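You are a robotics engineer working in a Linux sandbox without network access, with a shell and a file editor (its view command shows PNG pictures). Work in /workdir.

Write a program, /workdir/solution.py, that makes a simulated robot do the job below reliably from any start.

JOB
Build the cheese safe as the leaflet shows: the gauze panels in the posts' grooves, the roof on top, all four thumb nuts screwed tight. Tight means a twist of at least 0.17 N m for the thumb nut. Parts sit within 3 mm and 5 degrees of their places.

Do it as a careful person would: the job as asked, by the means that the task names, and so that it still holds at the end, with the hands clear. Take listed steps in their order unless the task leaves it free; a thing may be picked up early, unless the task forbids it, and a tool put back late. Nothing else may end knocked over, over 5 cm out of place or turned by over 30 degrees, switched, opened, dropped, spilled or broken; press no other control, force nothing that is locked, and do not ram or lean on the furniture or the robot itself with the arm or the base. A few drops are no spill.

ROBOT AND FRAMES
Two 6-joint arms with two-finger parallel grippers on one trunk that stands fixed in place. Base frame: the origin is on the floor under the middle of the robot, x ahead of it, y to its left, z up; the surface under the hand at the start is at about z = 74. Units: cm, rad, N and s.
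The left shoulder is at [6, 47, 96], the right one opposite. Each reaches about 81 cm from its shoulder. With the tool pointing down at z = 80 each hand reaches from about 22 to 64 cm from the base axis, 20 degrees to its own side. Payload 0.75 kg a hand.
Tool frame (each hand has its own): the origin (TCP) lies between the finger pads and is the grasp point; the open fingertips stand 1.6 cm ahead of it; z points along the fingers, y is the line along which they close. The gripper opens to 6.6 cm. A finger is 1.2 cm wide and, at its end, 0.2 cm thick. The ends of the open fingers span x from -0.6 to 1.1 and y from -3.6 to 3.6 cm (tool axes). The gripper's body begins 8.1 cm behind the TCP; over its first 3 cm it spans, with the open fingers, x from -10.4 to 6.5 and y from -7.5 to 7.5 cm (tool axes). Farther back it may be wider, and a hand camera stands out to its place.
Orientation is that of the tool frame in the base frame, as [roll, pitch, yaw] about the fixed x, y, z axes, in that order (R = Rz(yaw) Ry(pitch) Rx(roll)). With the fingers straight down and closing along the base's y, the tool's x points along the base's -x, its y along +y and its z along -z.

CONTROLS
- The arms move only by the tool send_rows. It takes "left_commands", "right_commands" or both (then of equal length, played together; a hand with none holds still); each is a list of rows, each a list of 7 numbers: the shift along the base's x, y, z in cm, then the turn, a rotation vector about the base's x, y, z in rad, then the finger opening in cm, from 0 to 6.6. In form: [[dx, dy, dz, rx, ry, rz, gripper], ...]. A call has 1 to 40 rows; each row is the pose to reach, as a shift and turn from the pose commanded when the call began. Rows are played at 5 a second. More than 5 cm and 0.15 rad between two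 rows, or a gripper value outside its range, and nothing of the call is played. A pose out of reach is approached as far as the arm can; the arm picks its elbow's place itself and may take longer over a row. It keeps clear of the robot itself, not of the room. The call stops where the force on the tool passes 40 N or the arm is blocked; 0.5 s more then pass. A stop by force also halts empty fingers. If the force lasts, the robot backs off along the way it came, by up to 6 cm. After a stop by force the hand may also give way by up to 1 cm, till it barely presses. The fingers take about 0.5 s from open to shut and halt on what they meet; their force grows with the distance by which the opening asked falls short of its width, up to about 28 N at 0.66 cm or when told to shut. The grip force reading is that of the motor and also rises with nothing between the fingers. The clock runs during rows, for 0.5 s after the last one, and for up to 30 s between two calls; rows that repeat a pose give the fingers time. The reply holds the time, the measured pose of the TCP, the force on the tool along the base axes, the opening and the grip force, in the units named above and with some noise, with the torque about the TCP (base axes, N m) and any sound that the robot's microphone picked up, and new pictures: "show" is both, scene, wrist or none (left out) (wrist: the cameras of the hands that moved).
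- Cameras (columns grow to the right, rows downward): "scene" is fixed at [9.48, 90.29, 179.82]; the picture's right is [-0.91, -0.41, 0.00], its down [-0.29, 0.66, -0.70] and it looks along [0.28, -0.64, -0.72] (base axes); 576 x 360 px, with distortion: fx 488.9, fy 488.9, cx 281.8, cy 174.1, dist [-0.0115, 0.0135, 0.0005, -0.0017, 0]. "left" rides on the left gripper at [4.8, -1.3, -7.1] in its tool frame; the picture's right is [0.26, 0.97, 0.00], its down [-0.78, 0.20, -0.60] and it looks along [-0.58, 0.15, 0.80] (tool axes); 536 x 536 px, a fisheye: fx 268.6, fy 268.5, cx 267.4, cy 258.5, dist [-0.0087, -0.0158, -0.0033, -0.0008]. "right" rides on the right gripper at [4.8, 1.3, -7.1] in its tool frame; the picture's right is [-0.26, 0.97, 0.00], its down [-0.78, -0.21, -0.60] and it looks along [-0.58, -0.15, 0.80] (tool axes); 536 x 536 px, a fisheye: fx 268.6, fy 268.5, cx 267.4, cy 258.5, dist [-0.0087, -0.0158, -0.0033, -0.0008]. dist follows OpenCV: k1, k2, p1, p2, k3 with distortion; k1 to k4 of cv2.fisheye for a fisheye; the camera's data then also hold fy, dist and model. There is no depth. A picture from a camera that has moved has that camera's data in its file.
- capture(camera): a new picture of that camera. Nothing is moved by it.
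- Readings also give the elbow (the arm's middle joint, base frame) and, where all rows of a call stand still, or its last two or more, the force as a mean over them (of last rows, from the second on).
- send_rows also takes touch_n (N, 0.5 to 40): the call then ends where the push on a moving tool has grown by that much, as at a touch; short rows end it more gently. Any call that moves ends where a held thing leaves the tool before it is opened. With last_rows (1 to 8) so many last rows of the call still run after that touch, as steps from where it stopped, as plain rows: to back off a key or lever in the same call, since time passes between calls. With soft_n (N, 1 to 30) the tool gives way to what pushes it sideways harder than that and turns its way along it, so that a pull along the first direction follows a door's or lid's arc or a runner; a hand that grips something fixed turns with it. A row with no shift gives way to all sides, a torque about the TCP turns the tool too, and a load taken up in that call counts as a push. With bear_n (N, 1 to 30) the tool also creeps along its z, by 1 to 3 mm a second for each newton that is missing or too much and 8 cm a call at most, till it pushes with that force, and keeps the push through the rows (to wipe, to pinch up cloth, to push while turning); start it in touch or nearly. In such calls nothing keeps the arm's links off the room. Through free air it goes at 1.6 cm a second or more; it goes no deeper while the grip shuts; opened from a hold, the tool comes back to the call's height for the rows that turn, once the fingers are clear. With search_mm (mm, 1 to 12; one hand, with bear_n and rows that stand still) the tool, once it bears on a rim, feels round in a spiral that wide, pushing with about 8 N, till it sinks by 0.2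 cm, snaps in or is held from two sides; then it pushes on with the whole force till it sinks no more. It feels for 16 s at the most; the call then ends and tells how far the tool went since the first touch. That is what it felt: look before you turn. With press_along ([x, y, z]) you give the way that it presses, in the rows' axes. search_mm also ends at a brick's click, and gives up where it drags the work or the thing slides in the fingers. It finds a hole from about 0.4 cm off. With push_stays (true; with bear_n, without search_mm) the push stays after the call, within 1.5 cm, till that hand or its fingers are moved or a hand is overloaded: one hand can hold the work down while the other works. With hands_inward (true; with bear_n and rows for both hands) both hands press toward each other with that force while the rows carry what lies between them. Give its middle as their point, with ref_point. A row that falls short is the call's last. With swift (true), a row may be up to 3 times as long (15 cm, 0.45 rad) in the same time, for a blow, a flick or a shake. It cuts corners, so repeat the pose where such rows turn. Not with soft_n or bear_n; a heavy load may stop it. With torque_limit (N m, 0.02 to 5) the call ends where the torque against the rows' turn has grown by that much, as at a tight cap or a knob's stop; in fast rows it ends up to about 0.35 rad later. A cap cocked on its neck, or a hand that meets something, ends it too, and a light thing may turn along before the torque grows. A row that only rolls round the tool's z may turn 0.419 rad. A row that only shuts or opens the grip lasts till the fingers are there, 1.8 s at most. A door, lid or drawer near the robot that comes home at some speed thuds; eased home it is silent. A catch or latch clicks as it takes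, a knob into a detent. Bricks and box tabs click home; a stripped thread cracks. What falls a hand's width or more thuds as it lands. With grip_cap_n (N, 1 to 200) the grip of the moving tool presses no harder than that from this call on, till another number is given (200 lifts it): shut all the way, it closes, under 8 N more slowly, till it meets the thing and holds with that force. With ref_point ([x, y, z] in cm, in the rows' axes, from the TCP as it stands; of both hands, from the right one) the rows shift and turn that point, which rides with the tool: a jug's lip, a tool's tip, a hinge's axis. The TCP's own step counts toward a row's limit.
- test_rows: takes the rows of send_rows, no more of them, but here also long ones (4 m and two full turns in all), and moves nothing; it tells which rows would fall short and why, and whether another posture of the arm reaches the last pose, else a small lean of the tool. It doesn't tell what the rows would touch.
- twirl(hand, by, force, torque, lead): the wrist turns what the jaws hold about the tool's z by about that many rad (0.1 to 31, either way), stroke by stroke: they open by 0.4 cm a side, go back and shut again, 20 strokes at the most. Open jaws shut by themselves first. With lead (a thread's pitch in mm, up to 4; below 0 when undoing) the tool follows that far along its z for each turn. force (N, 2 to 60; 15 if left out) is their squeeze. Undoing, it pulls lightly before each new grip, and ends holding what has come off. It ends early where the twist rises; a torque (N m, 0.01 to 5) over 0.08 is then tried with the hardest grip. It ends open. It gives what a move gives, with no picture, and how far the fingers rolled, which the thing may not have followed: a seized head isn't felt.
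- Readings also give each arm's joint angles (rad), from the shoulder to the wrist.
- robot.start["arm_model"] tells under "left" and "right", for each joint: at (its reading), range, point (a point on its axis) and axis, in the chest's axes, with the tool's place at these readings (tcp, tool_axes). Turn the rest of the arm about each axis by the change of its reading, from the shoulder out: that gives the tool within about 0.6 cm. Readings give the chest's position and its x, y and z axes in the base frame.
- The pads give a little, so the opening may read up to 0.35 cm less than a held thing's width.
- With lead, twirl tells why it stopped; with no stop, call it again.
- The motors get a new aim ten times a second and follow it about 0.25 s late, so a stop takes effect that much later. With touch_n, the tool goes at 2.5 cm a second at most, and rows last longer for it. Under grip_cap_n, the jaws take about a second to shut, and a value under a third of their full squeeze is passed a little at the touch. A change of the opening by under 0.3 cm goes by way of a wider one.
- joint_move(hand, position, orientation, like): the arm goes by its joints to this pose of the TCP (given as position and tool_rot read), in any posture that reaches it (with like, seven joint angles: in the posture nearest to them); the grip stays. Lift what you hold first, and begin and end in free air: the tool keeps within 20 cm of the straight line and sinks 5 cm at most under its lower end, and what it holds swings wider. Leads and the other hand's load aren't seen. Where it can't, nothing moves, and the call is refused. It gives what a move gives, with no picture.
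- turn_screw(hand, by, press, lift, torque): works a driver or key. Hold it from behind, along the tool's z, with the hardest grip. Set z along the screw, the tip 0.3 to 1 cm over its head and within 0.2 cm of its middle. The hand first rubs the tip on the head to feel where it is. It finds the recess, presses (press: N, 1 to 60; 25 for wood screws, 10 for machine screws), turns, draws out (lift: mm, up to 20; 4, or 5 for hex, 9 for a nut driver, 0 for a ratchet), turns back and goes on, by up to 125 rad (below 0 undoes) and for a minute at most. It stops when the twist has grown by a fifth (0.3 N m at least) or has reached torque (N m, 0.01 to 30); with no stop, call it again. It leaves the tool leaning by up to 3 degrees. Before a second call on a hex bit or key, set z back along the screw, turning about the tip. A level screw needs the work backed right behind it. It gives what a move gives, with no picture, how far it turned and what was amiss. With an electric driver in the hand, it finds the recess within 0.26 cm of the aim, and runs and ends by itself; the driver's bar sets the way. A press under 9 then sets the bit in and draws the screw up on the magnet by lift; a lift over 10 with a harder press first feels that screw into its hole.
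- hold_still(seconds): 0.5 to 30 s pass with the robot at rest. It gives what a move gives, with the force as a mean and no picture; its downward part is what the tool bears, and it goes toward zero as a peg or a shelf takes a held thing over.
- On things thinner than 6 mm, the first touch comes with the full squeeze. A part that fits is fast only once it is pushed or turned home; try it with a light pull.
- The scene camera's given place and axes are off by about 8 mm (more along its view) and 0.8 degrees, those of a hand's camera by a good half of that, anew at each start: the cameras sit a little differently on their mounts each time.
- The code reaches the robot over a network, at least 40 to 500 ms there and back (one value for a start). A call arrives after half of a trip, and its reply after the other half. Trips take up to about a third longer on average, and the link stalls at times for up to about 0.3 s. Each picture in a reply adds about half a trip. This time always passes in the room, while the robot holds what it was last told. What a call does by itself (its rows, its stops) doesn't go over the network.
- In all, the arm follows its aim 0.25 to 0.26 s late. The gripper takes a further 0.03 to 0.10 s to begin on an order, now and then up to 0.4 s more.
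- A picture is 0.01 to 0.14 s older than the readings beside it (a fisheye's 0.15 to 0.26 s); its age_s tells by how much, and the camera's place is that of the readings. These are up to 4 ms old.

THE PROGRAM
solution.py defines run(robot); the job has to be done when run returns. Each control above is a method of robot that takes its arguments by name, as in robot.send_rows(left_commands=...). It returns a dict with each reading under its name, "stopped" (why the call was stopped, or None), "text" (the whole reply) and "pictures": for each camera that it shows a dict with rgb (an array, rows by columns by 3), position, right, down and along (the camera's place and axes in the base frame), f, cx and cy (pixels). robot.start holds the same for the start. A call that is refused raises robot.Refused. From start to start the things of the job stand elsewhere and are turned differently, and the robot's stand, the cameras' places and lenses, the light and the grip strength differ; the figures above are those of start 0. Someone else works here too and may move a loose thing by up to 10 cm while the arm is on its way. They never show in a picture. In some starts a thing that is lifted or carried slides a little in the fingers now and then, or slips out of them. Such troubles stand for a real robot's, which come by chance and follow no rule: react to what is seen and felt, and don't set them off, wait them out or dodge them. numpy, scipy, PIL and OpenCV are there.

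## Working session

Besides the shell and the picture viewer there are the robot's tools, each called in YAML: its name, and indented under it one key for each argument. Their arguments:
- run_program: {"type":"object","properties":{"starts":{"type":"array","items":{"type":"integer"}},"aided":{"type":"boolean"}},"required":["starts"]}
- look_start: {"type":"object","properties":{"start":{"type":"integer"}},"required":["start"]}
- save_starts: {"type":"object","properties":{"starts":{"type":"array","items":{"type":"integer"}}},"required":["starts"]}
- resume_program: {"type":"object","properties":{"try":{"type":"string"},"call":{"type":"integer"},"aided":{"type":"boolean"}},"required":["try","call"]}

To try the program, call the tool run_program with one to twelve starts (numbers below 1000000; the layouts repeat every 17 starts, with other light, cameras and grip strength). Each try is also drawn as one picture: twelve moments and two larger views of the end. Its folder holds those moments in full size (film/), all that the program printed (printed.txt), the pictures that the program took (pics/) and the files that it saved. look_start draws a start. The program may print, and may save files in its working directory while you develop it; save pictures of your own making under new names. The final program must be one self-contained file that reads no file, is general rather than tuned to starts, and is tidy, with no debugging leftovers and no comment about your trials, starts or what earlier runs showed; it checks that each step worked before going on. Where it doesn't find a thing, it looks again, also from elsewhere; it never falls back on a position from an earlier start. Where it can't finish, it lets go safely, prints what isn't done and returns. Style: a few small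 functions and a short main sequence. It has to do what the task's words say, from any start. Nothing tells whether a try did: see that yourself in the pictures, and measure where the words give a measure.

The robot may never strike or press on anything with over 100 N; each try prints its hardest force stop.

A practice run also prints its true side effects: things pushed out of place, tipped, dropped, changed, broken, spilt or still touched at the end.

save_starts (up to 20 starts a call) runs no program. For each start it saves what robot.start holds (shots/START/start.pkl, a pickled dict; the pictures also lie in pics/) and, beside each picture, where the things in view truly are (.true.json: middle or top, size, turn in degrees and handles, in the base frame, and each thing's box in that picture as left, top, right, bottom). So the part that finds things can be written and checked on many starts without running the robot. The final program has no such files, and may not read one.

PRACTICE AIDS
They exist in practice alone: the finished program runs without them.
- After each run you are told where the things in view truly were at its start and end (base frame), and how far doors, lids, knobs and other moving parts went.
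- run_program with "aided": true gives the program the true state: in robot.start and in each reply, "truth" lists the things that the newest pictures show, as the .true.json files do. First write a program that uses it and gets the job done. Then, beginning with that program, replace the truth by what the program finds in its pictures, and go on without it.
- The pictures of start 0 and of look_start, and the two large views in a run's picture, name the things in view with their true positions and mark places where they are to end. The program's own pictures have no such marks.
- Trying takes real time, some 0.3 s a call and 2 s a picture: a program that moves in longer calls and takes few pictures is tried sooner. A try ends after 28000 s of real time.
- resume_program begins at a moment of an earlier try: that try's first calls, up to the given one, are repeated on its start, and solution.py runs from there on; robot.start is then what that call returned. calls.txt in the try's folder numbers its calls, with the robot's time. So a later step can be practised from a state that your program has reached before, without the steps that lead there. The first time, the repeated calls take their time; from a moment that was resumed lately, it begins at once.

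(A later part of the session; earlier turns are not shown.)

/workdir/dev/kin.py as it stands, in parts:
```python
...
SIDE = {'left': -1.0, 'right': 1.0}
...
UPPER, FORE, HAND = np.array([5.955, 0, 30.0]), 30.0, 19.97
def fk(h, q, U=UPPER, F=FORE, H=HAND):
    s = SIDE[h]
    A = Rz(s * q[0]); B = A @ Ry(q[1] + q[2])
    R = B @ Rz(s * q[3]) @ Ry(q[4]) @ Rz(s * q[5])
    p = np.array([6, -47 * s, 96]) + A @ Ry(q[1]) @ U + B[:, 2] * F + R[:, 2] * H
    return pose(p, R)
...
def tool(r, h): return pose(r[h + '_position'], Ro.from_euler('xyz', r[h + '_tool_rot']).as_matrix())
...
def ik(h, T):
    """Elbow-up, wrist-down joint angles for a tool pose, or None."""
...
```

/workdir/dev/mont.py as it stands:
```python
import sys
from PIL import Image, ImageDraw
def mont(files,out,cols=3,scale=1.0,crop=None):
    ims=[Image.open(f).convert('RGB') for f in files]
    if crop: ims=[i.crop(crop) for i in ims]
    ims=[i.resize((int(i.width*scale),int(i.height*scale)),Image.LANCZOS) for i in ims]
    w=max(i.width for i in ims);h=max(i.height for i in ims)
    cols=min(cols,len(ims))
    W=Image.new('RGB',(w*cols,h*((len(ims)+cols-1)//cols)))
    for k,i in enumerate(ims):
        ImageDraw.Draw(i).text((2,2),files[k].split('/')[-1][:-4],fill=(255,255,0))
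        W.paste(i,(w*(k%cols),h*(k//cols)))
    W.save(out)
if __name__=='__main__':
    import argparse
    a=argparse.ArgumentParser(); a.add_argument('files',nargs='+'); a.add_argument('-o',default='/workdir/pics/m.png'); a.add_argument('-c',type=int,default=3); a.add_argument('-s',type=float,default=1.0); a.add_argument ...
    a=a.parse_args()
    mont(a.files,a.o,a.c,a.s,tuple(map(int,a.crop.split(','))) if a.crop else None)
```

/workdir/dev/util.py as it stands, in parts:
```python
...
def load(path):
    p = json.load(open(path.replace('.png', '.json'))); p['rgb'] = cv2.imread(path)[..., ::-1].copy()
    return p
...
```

View /workdir/pics/m.png

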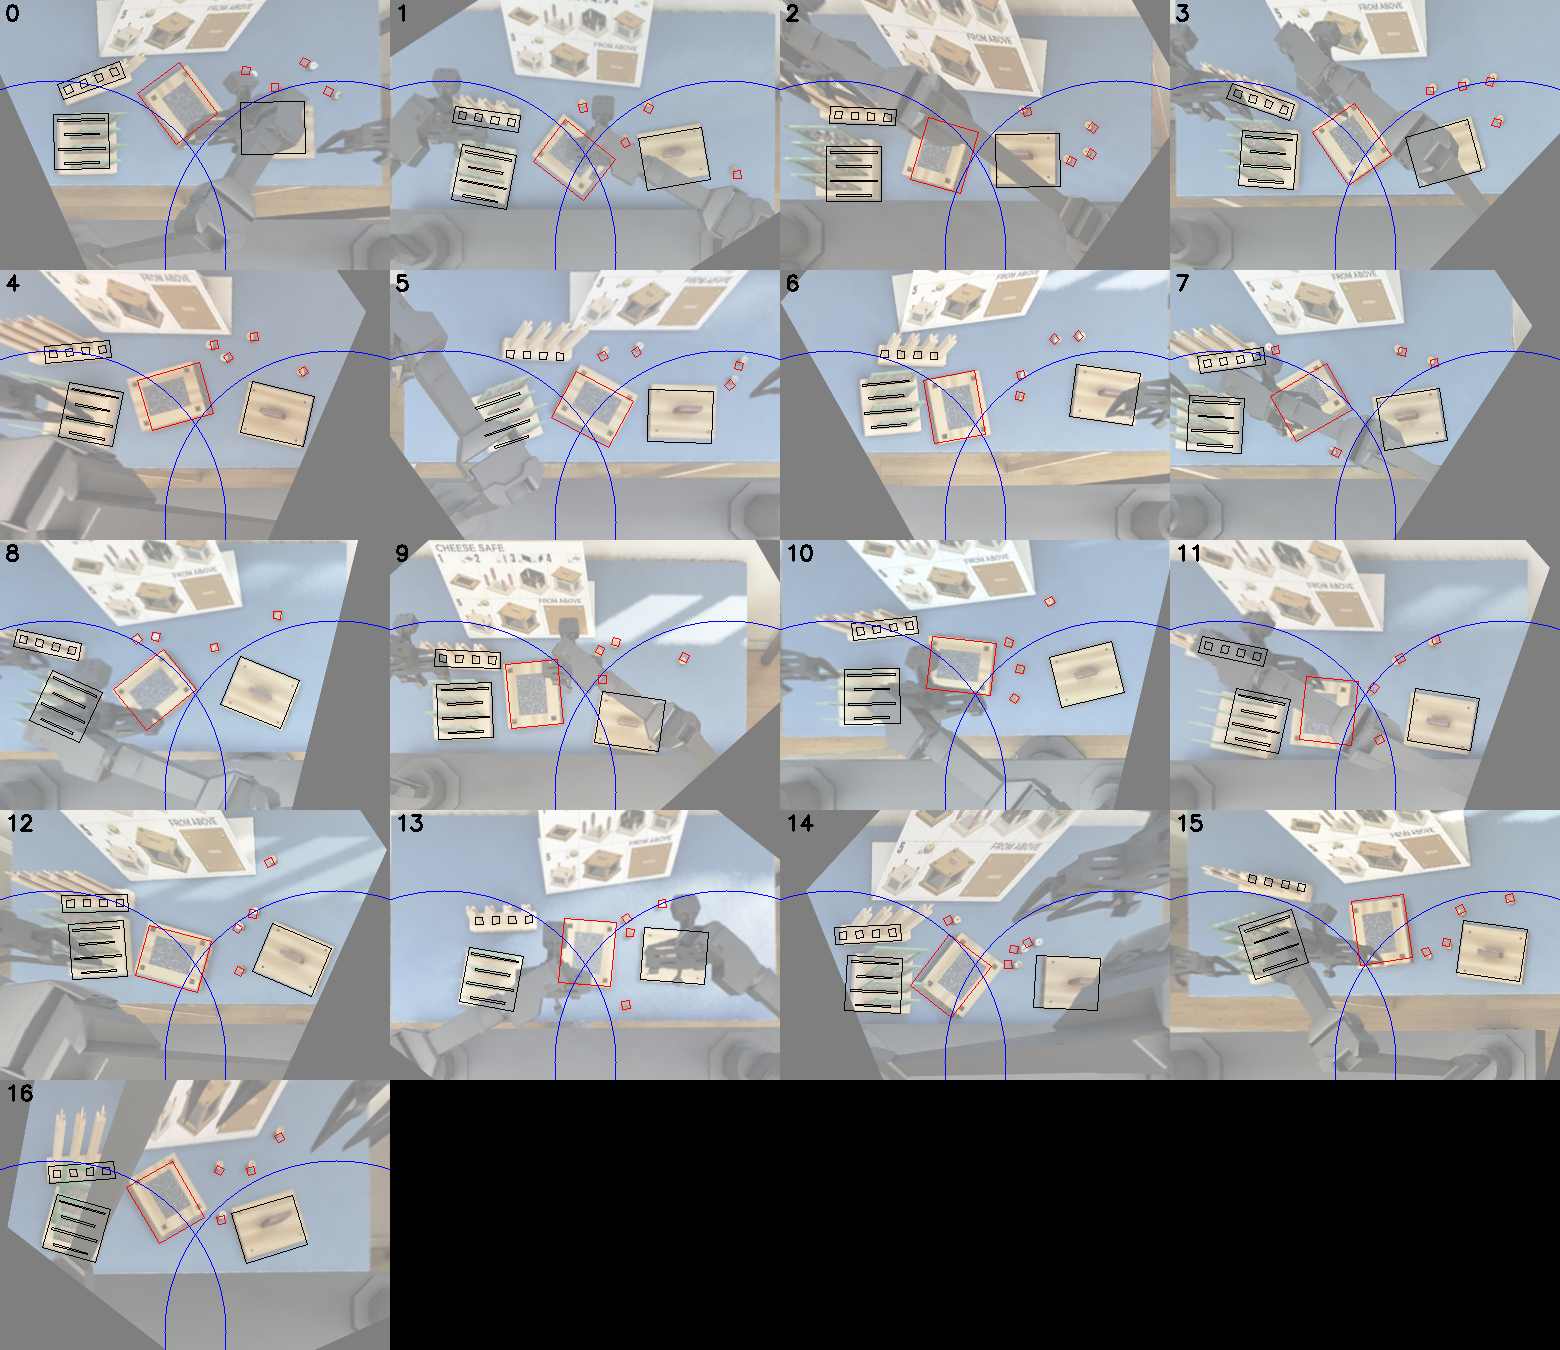

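```bash
cd /workdir; P=runs/002_start0/pics; python3 dev/mont.py $P/015_left.png $P/016_left.png $P/019_right.png $P/021_right.png $P/022_right.png $P/023_right.png -c 3 -s 1
```

```text
(no output)
```

View /workdir/pics/m.png

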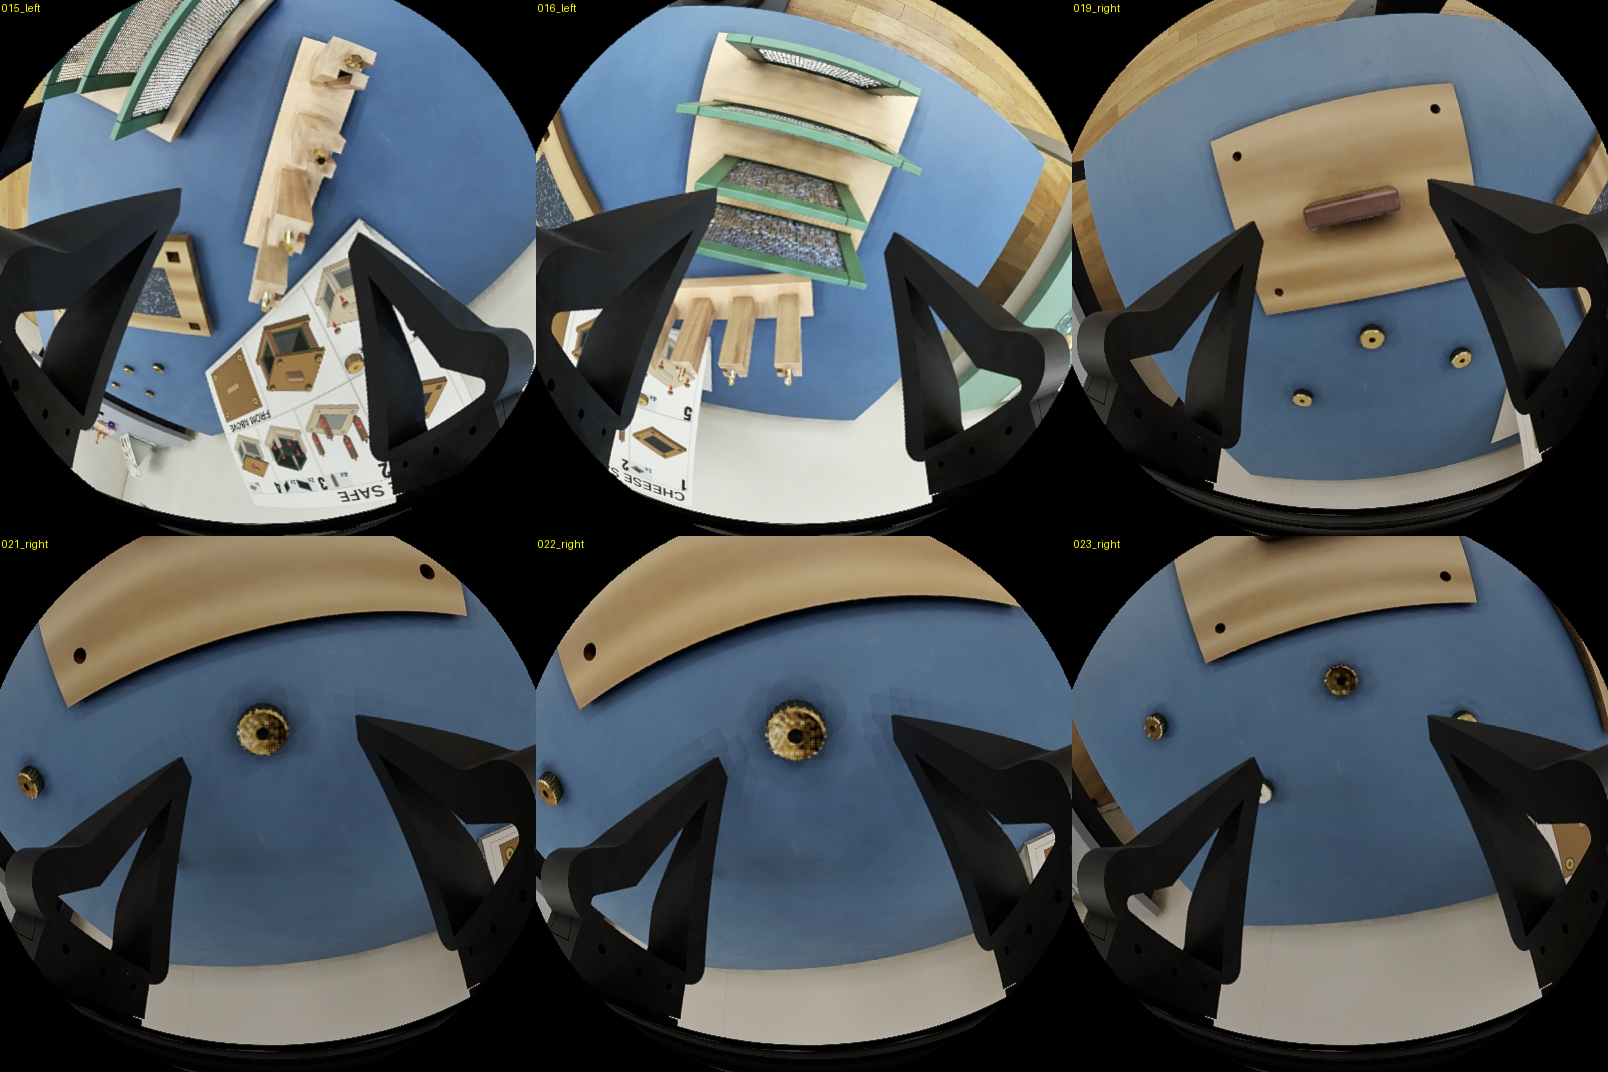

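```bash
cd /workdir; ls runs/*/ | head -60; cat > dev/t8.py <<'E'
exec(open('/workdir/dev/util.py').read())
L=pickle.load(open('runs/005_start19/log.pkl','rb'))
prev={}
for r in L:
    h=r['h']; q=ik(h,tool(r,h)); c=ik(h,r['cmd'])
    if h in prev and r['tag'] in('view','jm','ramp',''):
        d=q-prev[h]; w=fk(h,q); wr=np.hypot(*(w[:3,3]-HAND*w[:3,2]-[6,-47*SIDE[h],0])[:2]); rt=np.hypot(*(w[:3,3]-[6,-47*SIDE[h],0])[:2]); re=np.hypot(*(np.array(r[h+'_elbow'])-[6,-47*SIDE[h],0])[:2])
        print(h[0],r['tag'].ljust(5),f'{re:5.1f}{wr:5.1f}{rt:5.1f}',' '.join(f"{'+' if a>0.002 else '-' if a<-0.002 else '0'}{e*1000:6.1f} |" for a,e in zip(d,c-q)))
    prev[h]=q
print(L[5]['text'])
E
python3 dev/t8.py
```

```text
runs/002_start0/:
calls.txt
film
film.png
log.pkl
pics
printed.txt
solution.py

runs/003_start1/:
calls.txt
film
film.png
pics
printed.txt
solution.py

runs/003_start2/:
calls.txt
film
film.png
pics
printed.txt
solution.py

runs/004_start3/:
calls.txt
film
film.png
log.pkl
pics
printed.txt
solution.py

runs/005_start19/:
calls.txt
film
film.png
log.pkl
pics
printed.txt
solution.py

runs/006_start19/:
calls.txt
film
film.png
log.pkl
pics
printed.txt
solution.py
l ramp   23.3 52.4 51.6 +   0.7 | +  -1.2 | - -18.9 | +   5.6 | +   5.3 | +   3.8 |
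l ramp   23.3 52.1 51.6 -  -0.9 | - -45.2 | +  -5.2 | -  -5.9 | -   1.5 | -   3.4 |
l ramp   22.9 52.4 51.6 +   2.9 | +  -2.4 | - -17.9 | +   6.1 | +   2.0 | +  -0.1 |
l ramp   23.5 52.2 51.6 -  -3.0 | 0 -51.2 | +   1.3 | -  -1.4 | -  -4.0 | -  -3.7 |
l ramp   23.1 52.4 51.6 +   4.5 | 0  -1.3 | - -22.8 | +   6.5 | +  11.1 | +   4.6 |
l ramp   23.0 52.1 51.5 -  -3.4 | - -45.4 | +  -3.2 | -  -1.4 | -  -5.3 | -  -4.0 |
l jm     13.2 42.0 41.2 -  -4.4 | - -37.5 | +   1.2 | 0   0.8 | -   0.5 | -  -5.4 |
l ramp   13.4 42.1 41.1 +   3.1 | 0 -11.5 | - -11.6 | +   7.0 | +   2.2 | +  -1.1 |
l ramp   12.6 41.2 40.8 -  -3.0 | - -33.5 | +  -2.0 | -  -1.9 | -  -6.8 | -  -2.6 |
l ramp   13.0 41.9 41.1 +   0.7 | +  -3.7 | - -12.8 | +   6.0 | +   1.4 | +  -1.3 |
l ramp   12.4 41.3 40.9 -  -3.1 | - -39.1 | +  -1.3 | -  -2.7 | -  -3.9 | -  -7.6 |
l ramp   13.0 41.8 41.0 +   3.9 | +  -1.7 | - -20.6 | +   4.2 | +   7.9 | +   2.4 |
l ramp   12.8 41.3 41.0 -  -3.8 | - -36.9 | +   2.8 | -   0.8 | -  -7.0 | -  -2.2 |
l jm     27.1 56.8 56.5 -  -2.4 | +  -1.0 | - -24.3 | 0  -1.6 | +  10.9 | -  -2.2 |
l ramp   27.1 57.1 56.4 +   4.2 | +   4.2 | - -33.3 | +   3.8 | +  19.6 | +   4.1 |
l ramp   27.2 57.0 56.4 -  -2.7 | 0 -47.5 | +  -4.6 | -  -0.2 | -  -3.9 | -  -5.3 |
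l ramp   27.6 57.3 56.5 +   2.1 | +  -9.1 | -  -9.7 | +   5.1 | +   4.3 | +   3.7 |
l ramp   27.1 57.1 56.4 -  -1.5 | - -54.8 | +   4.7 | -  -3.6 | -  -9.8 | -  -1.5 |
l ramp   27.6 57.5 56.6 +   4.1 | + -24.5 | -  19.2 | +   6.5 | + -14.0 | +   5.3 |
l ramp   27.2 57.2 56.6 -  -2.7 | - -58.9 | +  12.9 | -  -2.0 | -  -9.3 | -  -3.0 |
l view   21.2 49.4 48.5 -  -3.5 | - -44.2 | +  -4.6 | 0   0.5 | -   1.3 | -  -8.5 |
l view   20.9 49.3 48.4 -   0.3 | - -39.2 | 0  -3.5 | +  -1.6 | +  -6.6 | +   7.5 |
l view   20.2 46.2 48.3 +   3.6 | - -44.2 | +  -0.5 | -  -4.1 | -  -1.8 | -  -1.2 |
l view   20.3 46.0 48.2 -  -1.5 | - -36.9 | + -10.1 | +   1.7 | -   3.6 | -   0.6 |
l view   17.3 41.0 50.2 +   3.2 | - -36.6 | +  -6.0 | -  -5.3 | -  -1.0 | +   5.9 |
l view   18.5 48.2 44.6 0   1.7 | +  -0.7 | - -21.0 | -  -0.1 | +  15.3 | +   1.7 |
l view   21.3 46.9 46.8 +  -2.8 | +  -6.5 | +   3.7 | 0   1.8 | -  -2.2 | +  -3.7 |
l         0.8 27.7 27.2 -  -8.7 | - -36.9 | +   8.1 | 0   2.8 | +   6.2 | +  -5.8 |
r view   14.8 42.3 42.0 +   2.5 | +  -6.1 | - -10.3 | +  -2.9 | -  -2.4 | +   2.3 |
r view   14.5 42.4 42.1 0   1.8 | +  -8.7 | -  -6.3 | 0  -1.1 | 0  -1.3 | -   1.4 |
r view   14.8 39.6 42.2 -  -0.9 | + -19.1 | +   1.2 | +   0.8 | -   0.5 | +   3.7 |
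r view   14.4 39.5 42.1 +   5.2 | - -16.3 | +  -2.6 | -  -9.3 | 0   2.0 | +  11.0 |
r view   12.6 34.6 43.9 -  -5.1 | - -35.1 | +  -4.3 | +  14.9 | -   2.7 | - -20.7 |
r view   13.3 41.8 38.2 -  -2.5 | +  -3.0 | - -12.6 | +  -2.5 | +  10.2 | -  -4.5 |
r view   16.3 40.5 40.3 0  -3.0 | +  -5.2 | +   3.3 | 0  -2.0 | -  -6.1 | 0  -4.2 |
r         0.9 27.6 27.1 -  -0.9 | - -29.7 | +   9.1 | -   2.1 | +  -3.8 | +   7.2 |
clock: 11.4
left_position: [38.99, 7.32, 87.96]
left_tool_rot: [3.11, -0.019, 2.613]
left_contact_force: [13.2, -17.1, -0.6]
left_wrist_torque: [0.17, 0.27, 0.05]
left_finger_gap: 6.6
left_grip_force: 0.0
left_joint angles: [0.887, 0.668, 0.0, 1.171, -0.023, 1.333, 0.363]
left_elbow: [20.94, 28.86, 115.83]
right_position: [29.87, -39.96, 97.41]
right_tool_rot: [-3.135, -0.025, 3.138]
right_contact_force: [7.8, 2.2, -0.5]
right_wrist_torque: [-0.02, 0.21, -0.05]
right_finger_gap: 6.62
right_grip_force: 0.1
right_joint angles: [0.286, -0.302, 0.0, 2.178, 0.0, 1.29, 0.29]
right_elbow: [2.92, -48.0, 126.41]
left joints allow a turn about the tool's z of: [3.316, -2.618]
chest position: [-0.0, -0.0, 96.01]
chest axes: [[1.0, 0.0, 0.0], [0.0, 1.0, 0.0], [0.0, 0.0, 1.0]]
```

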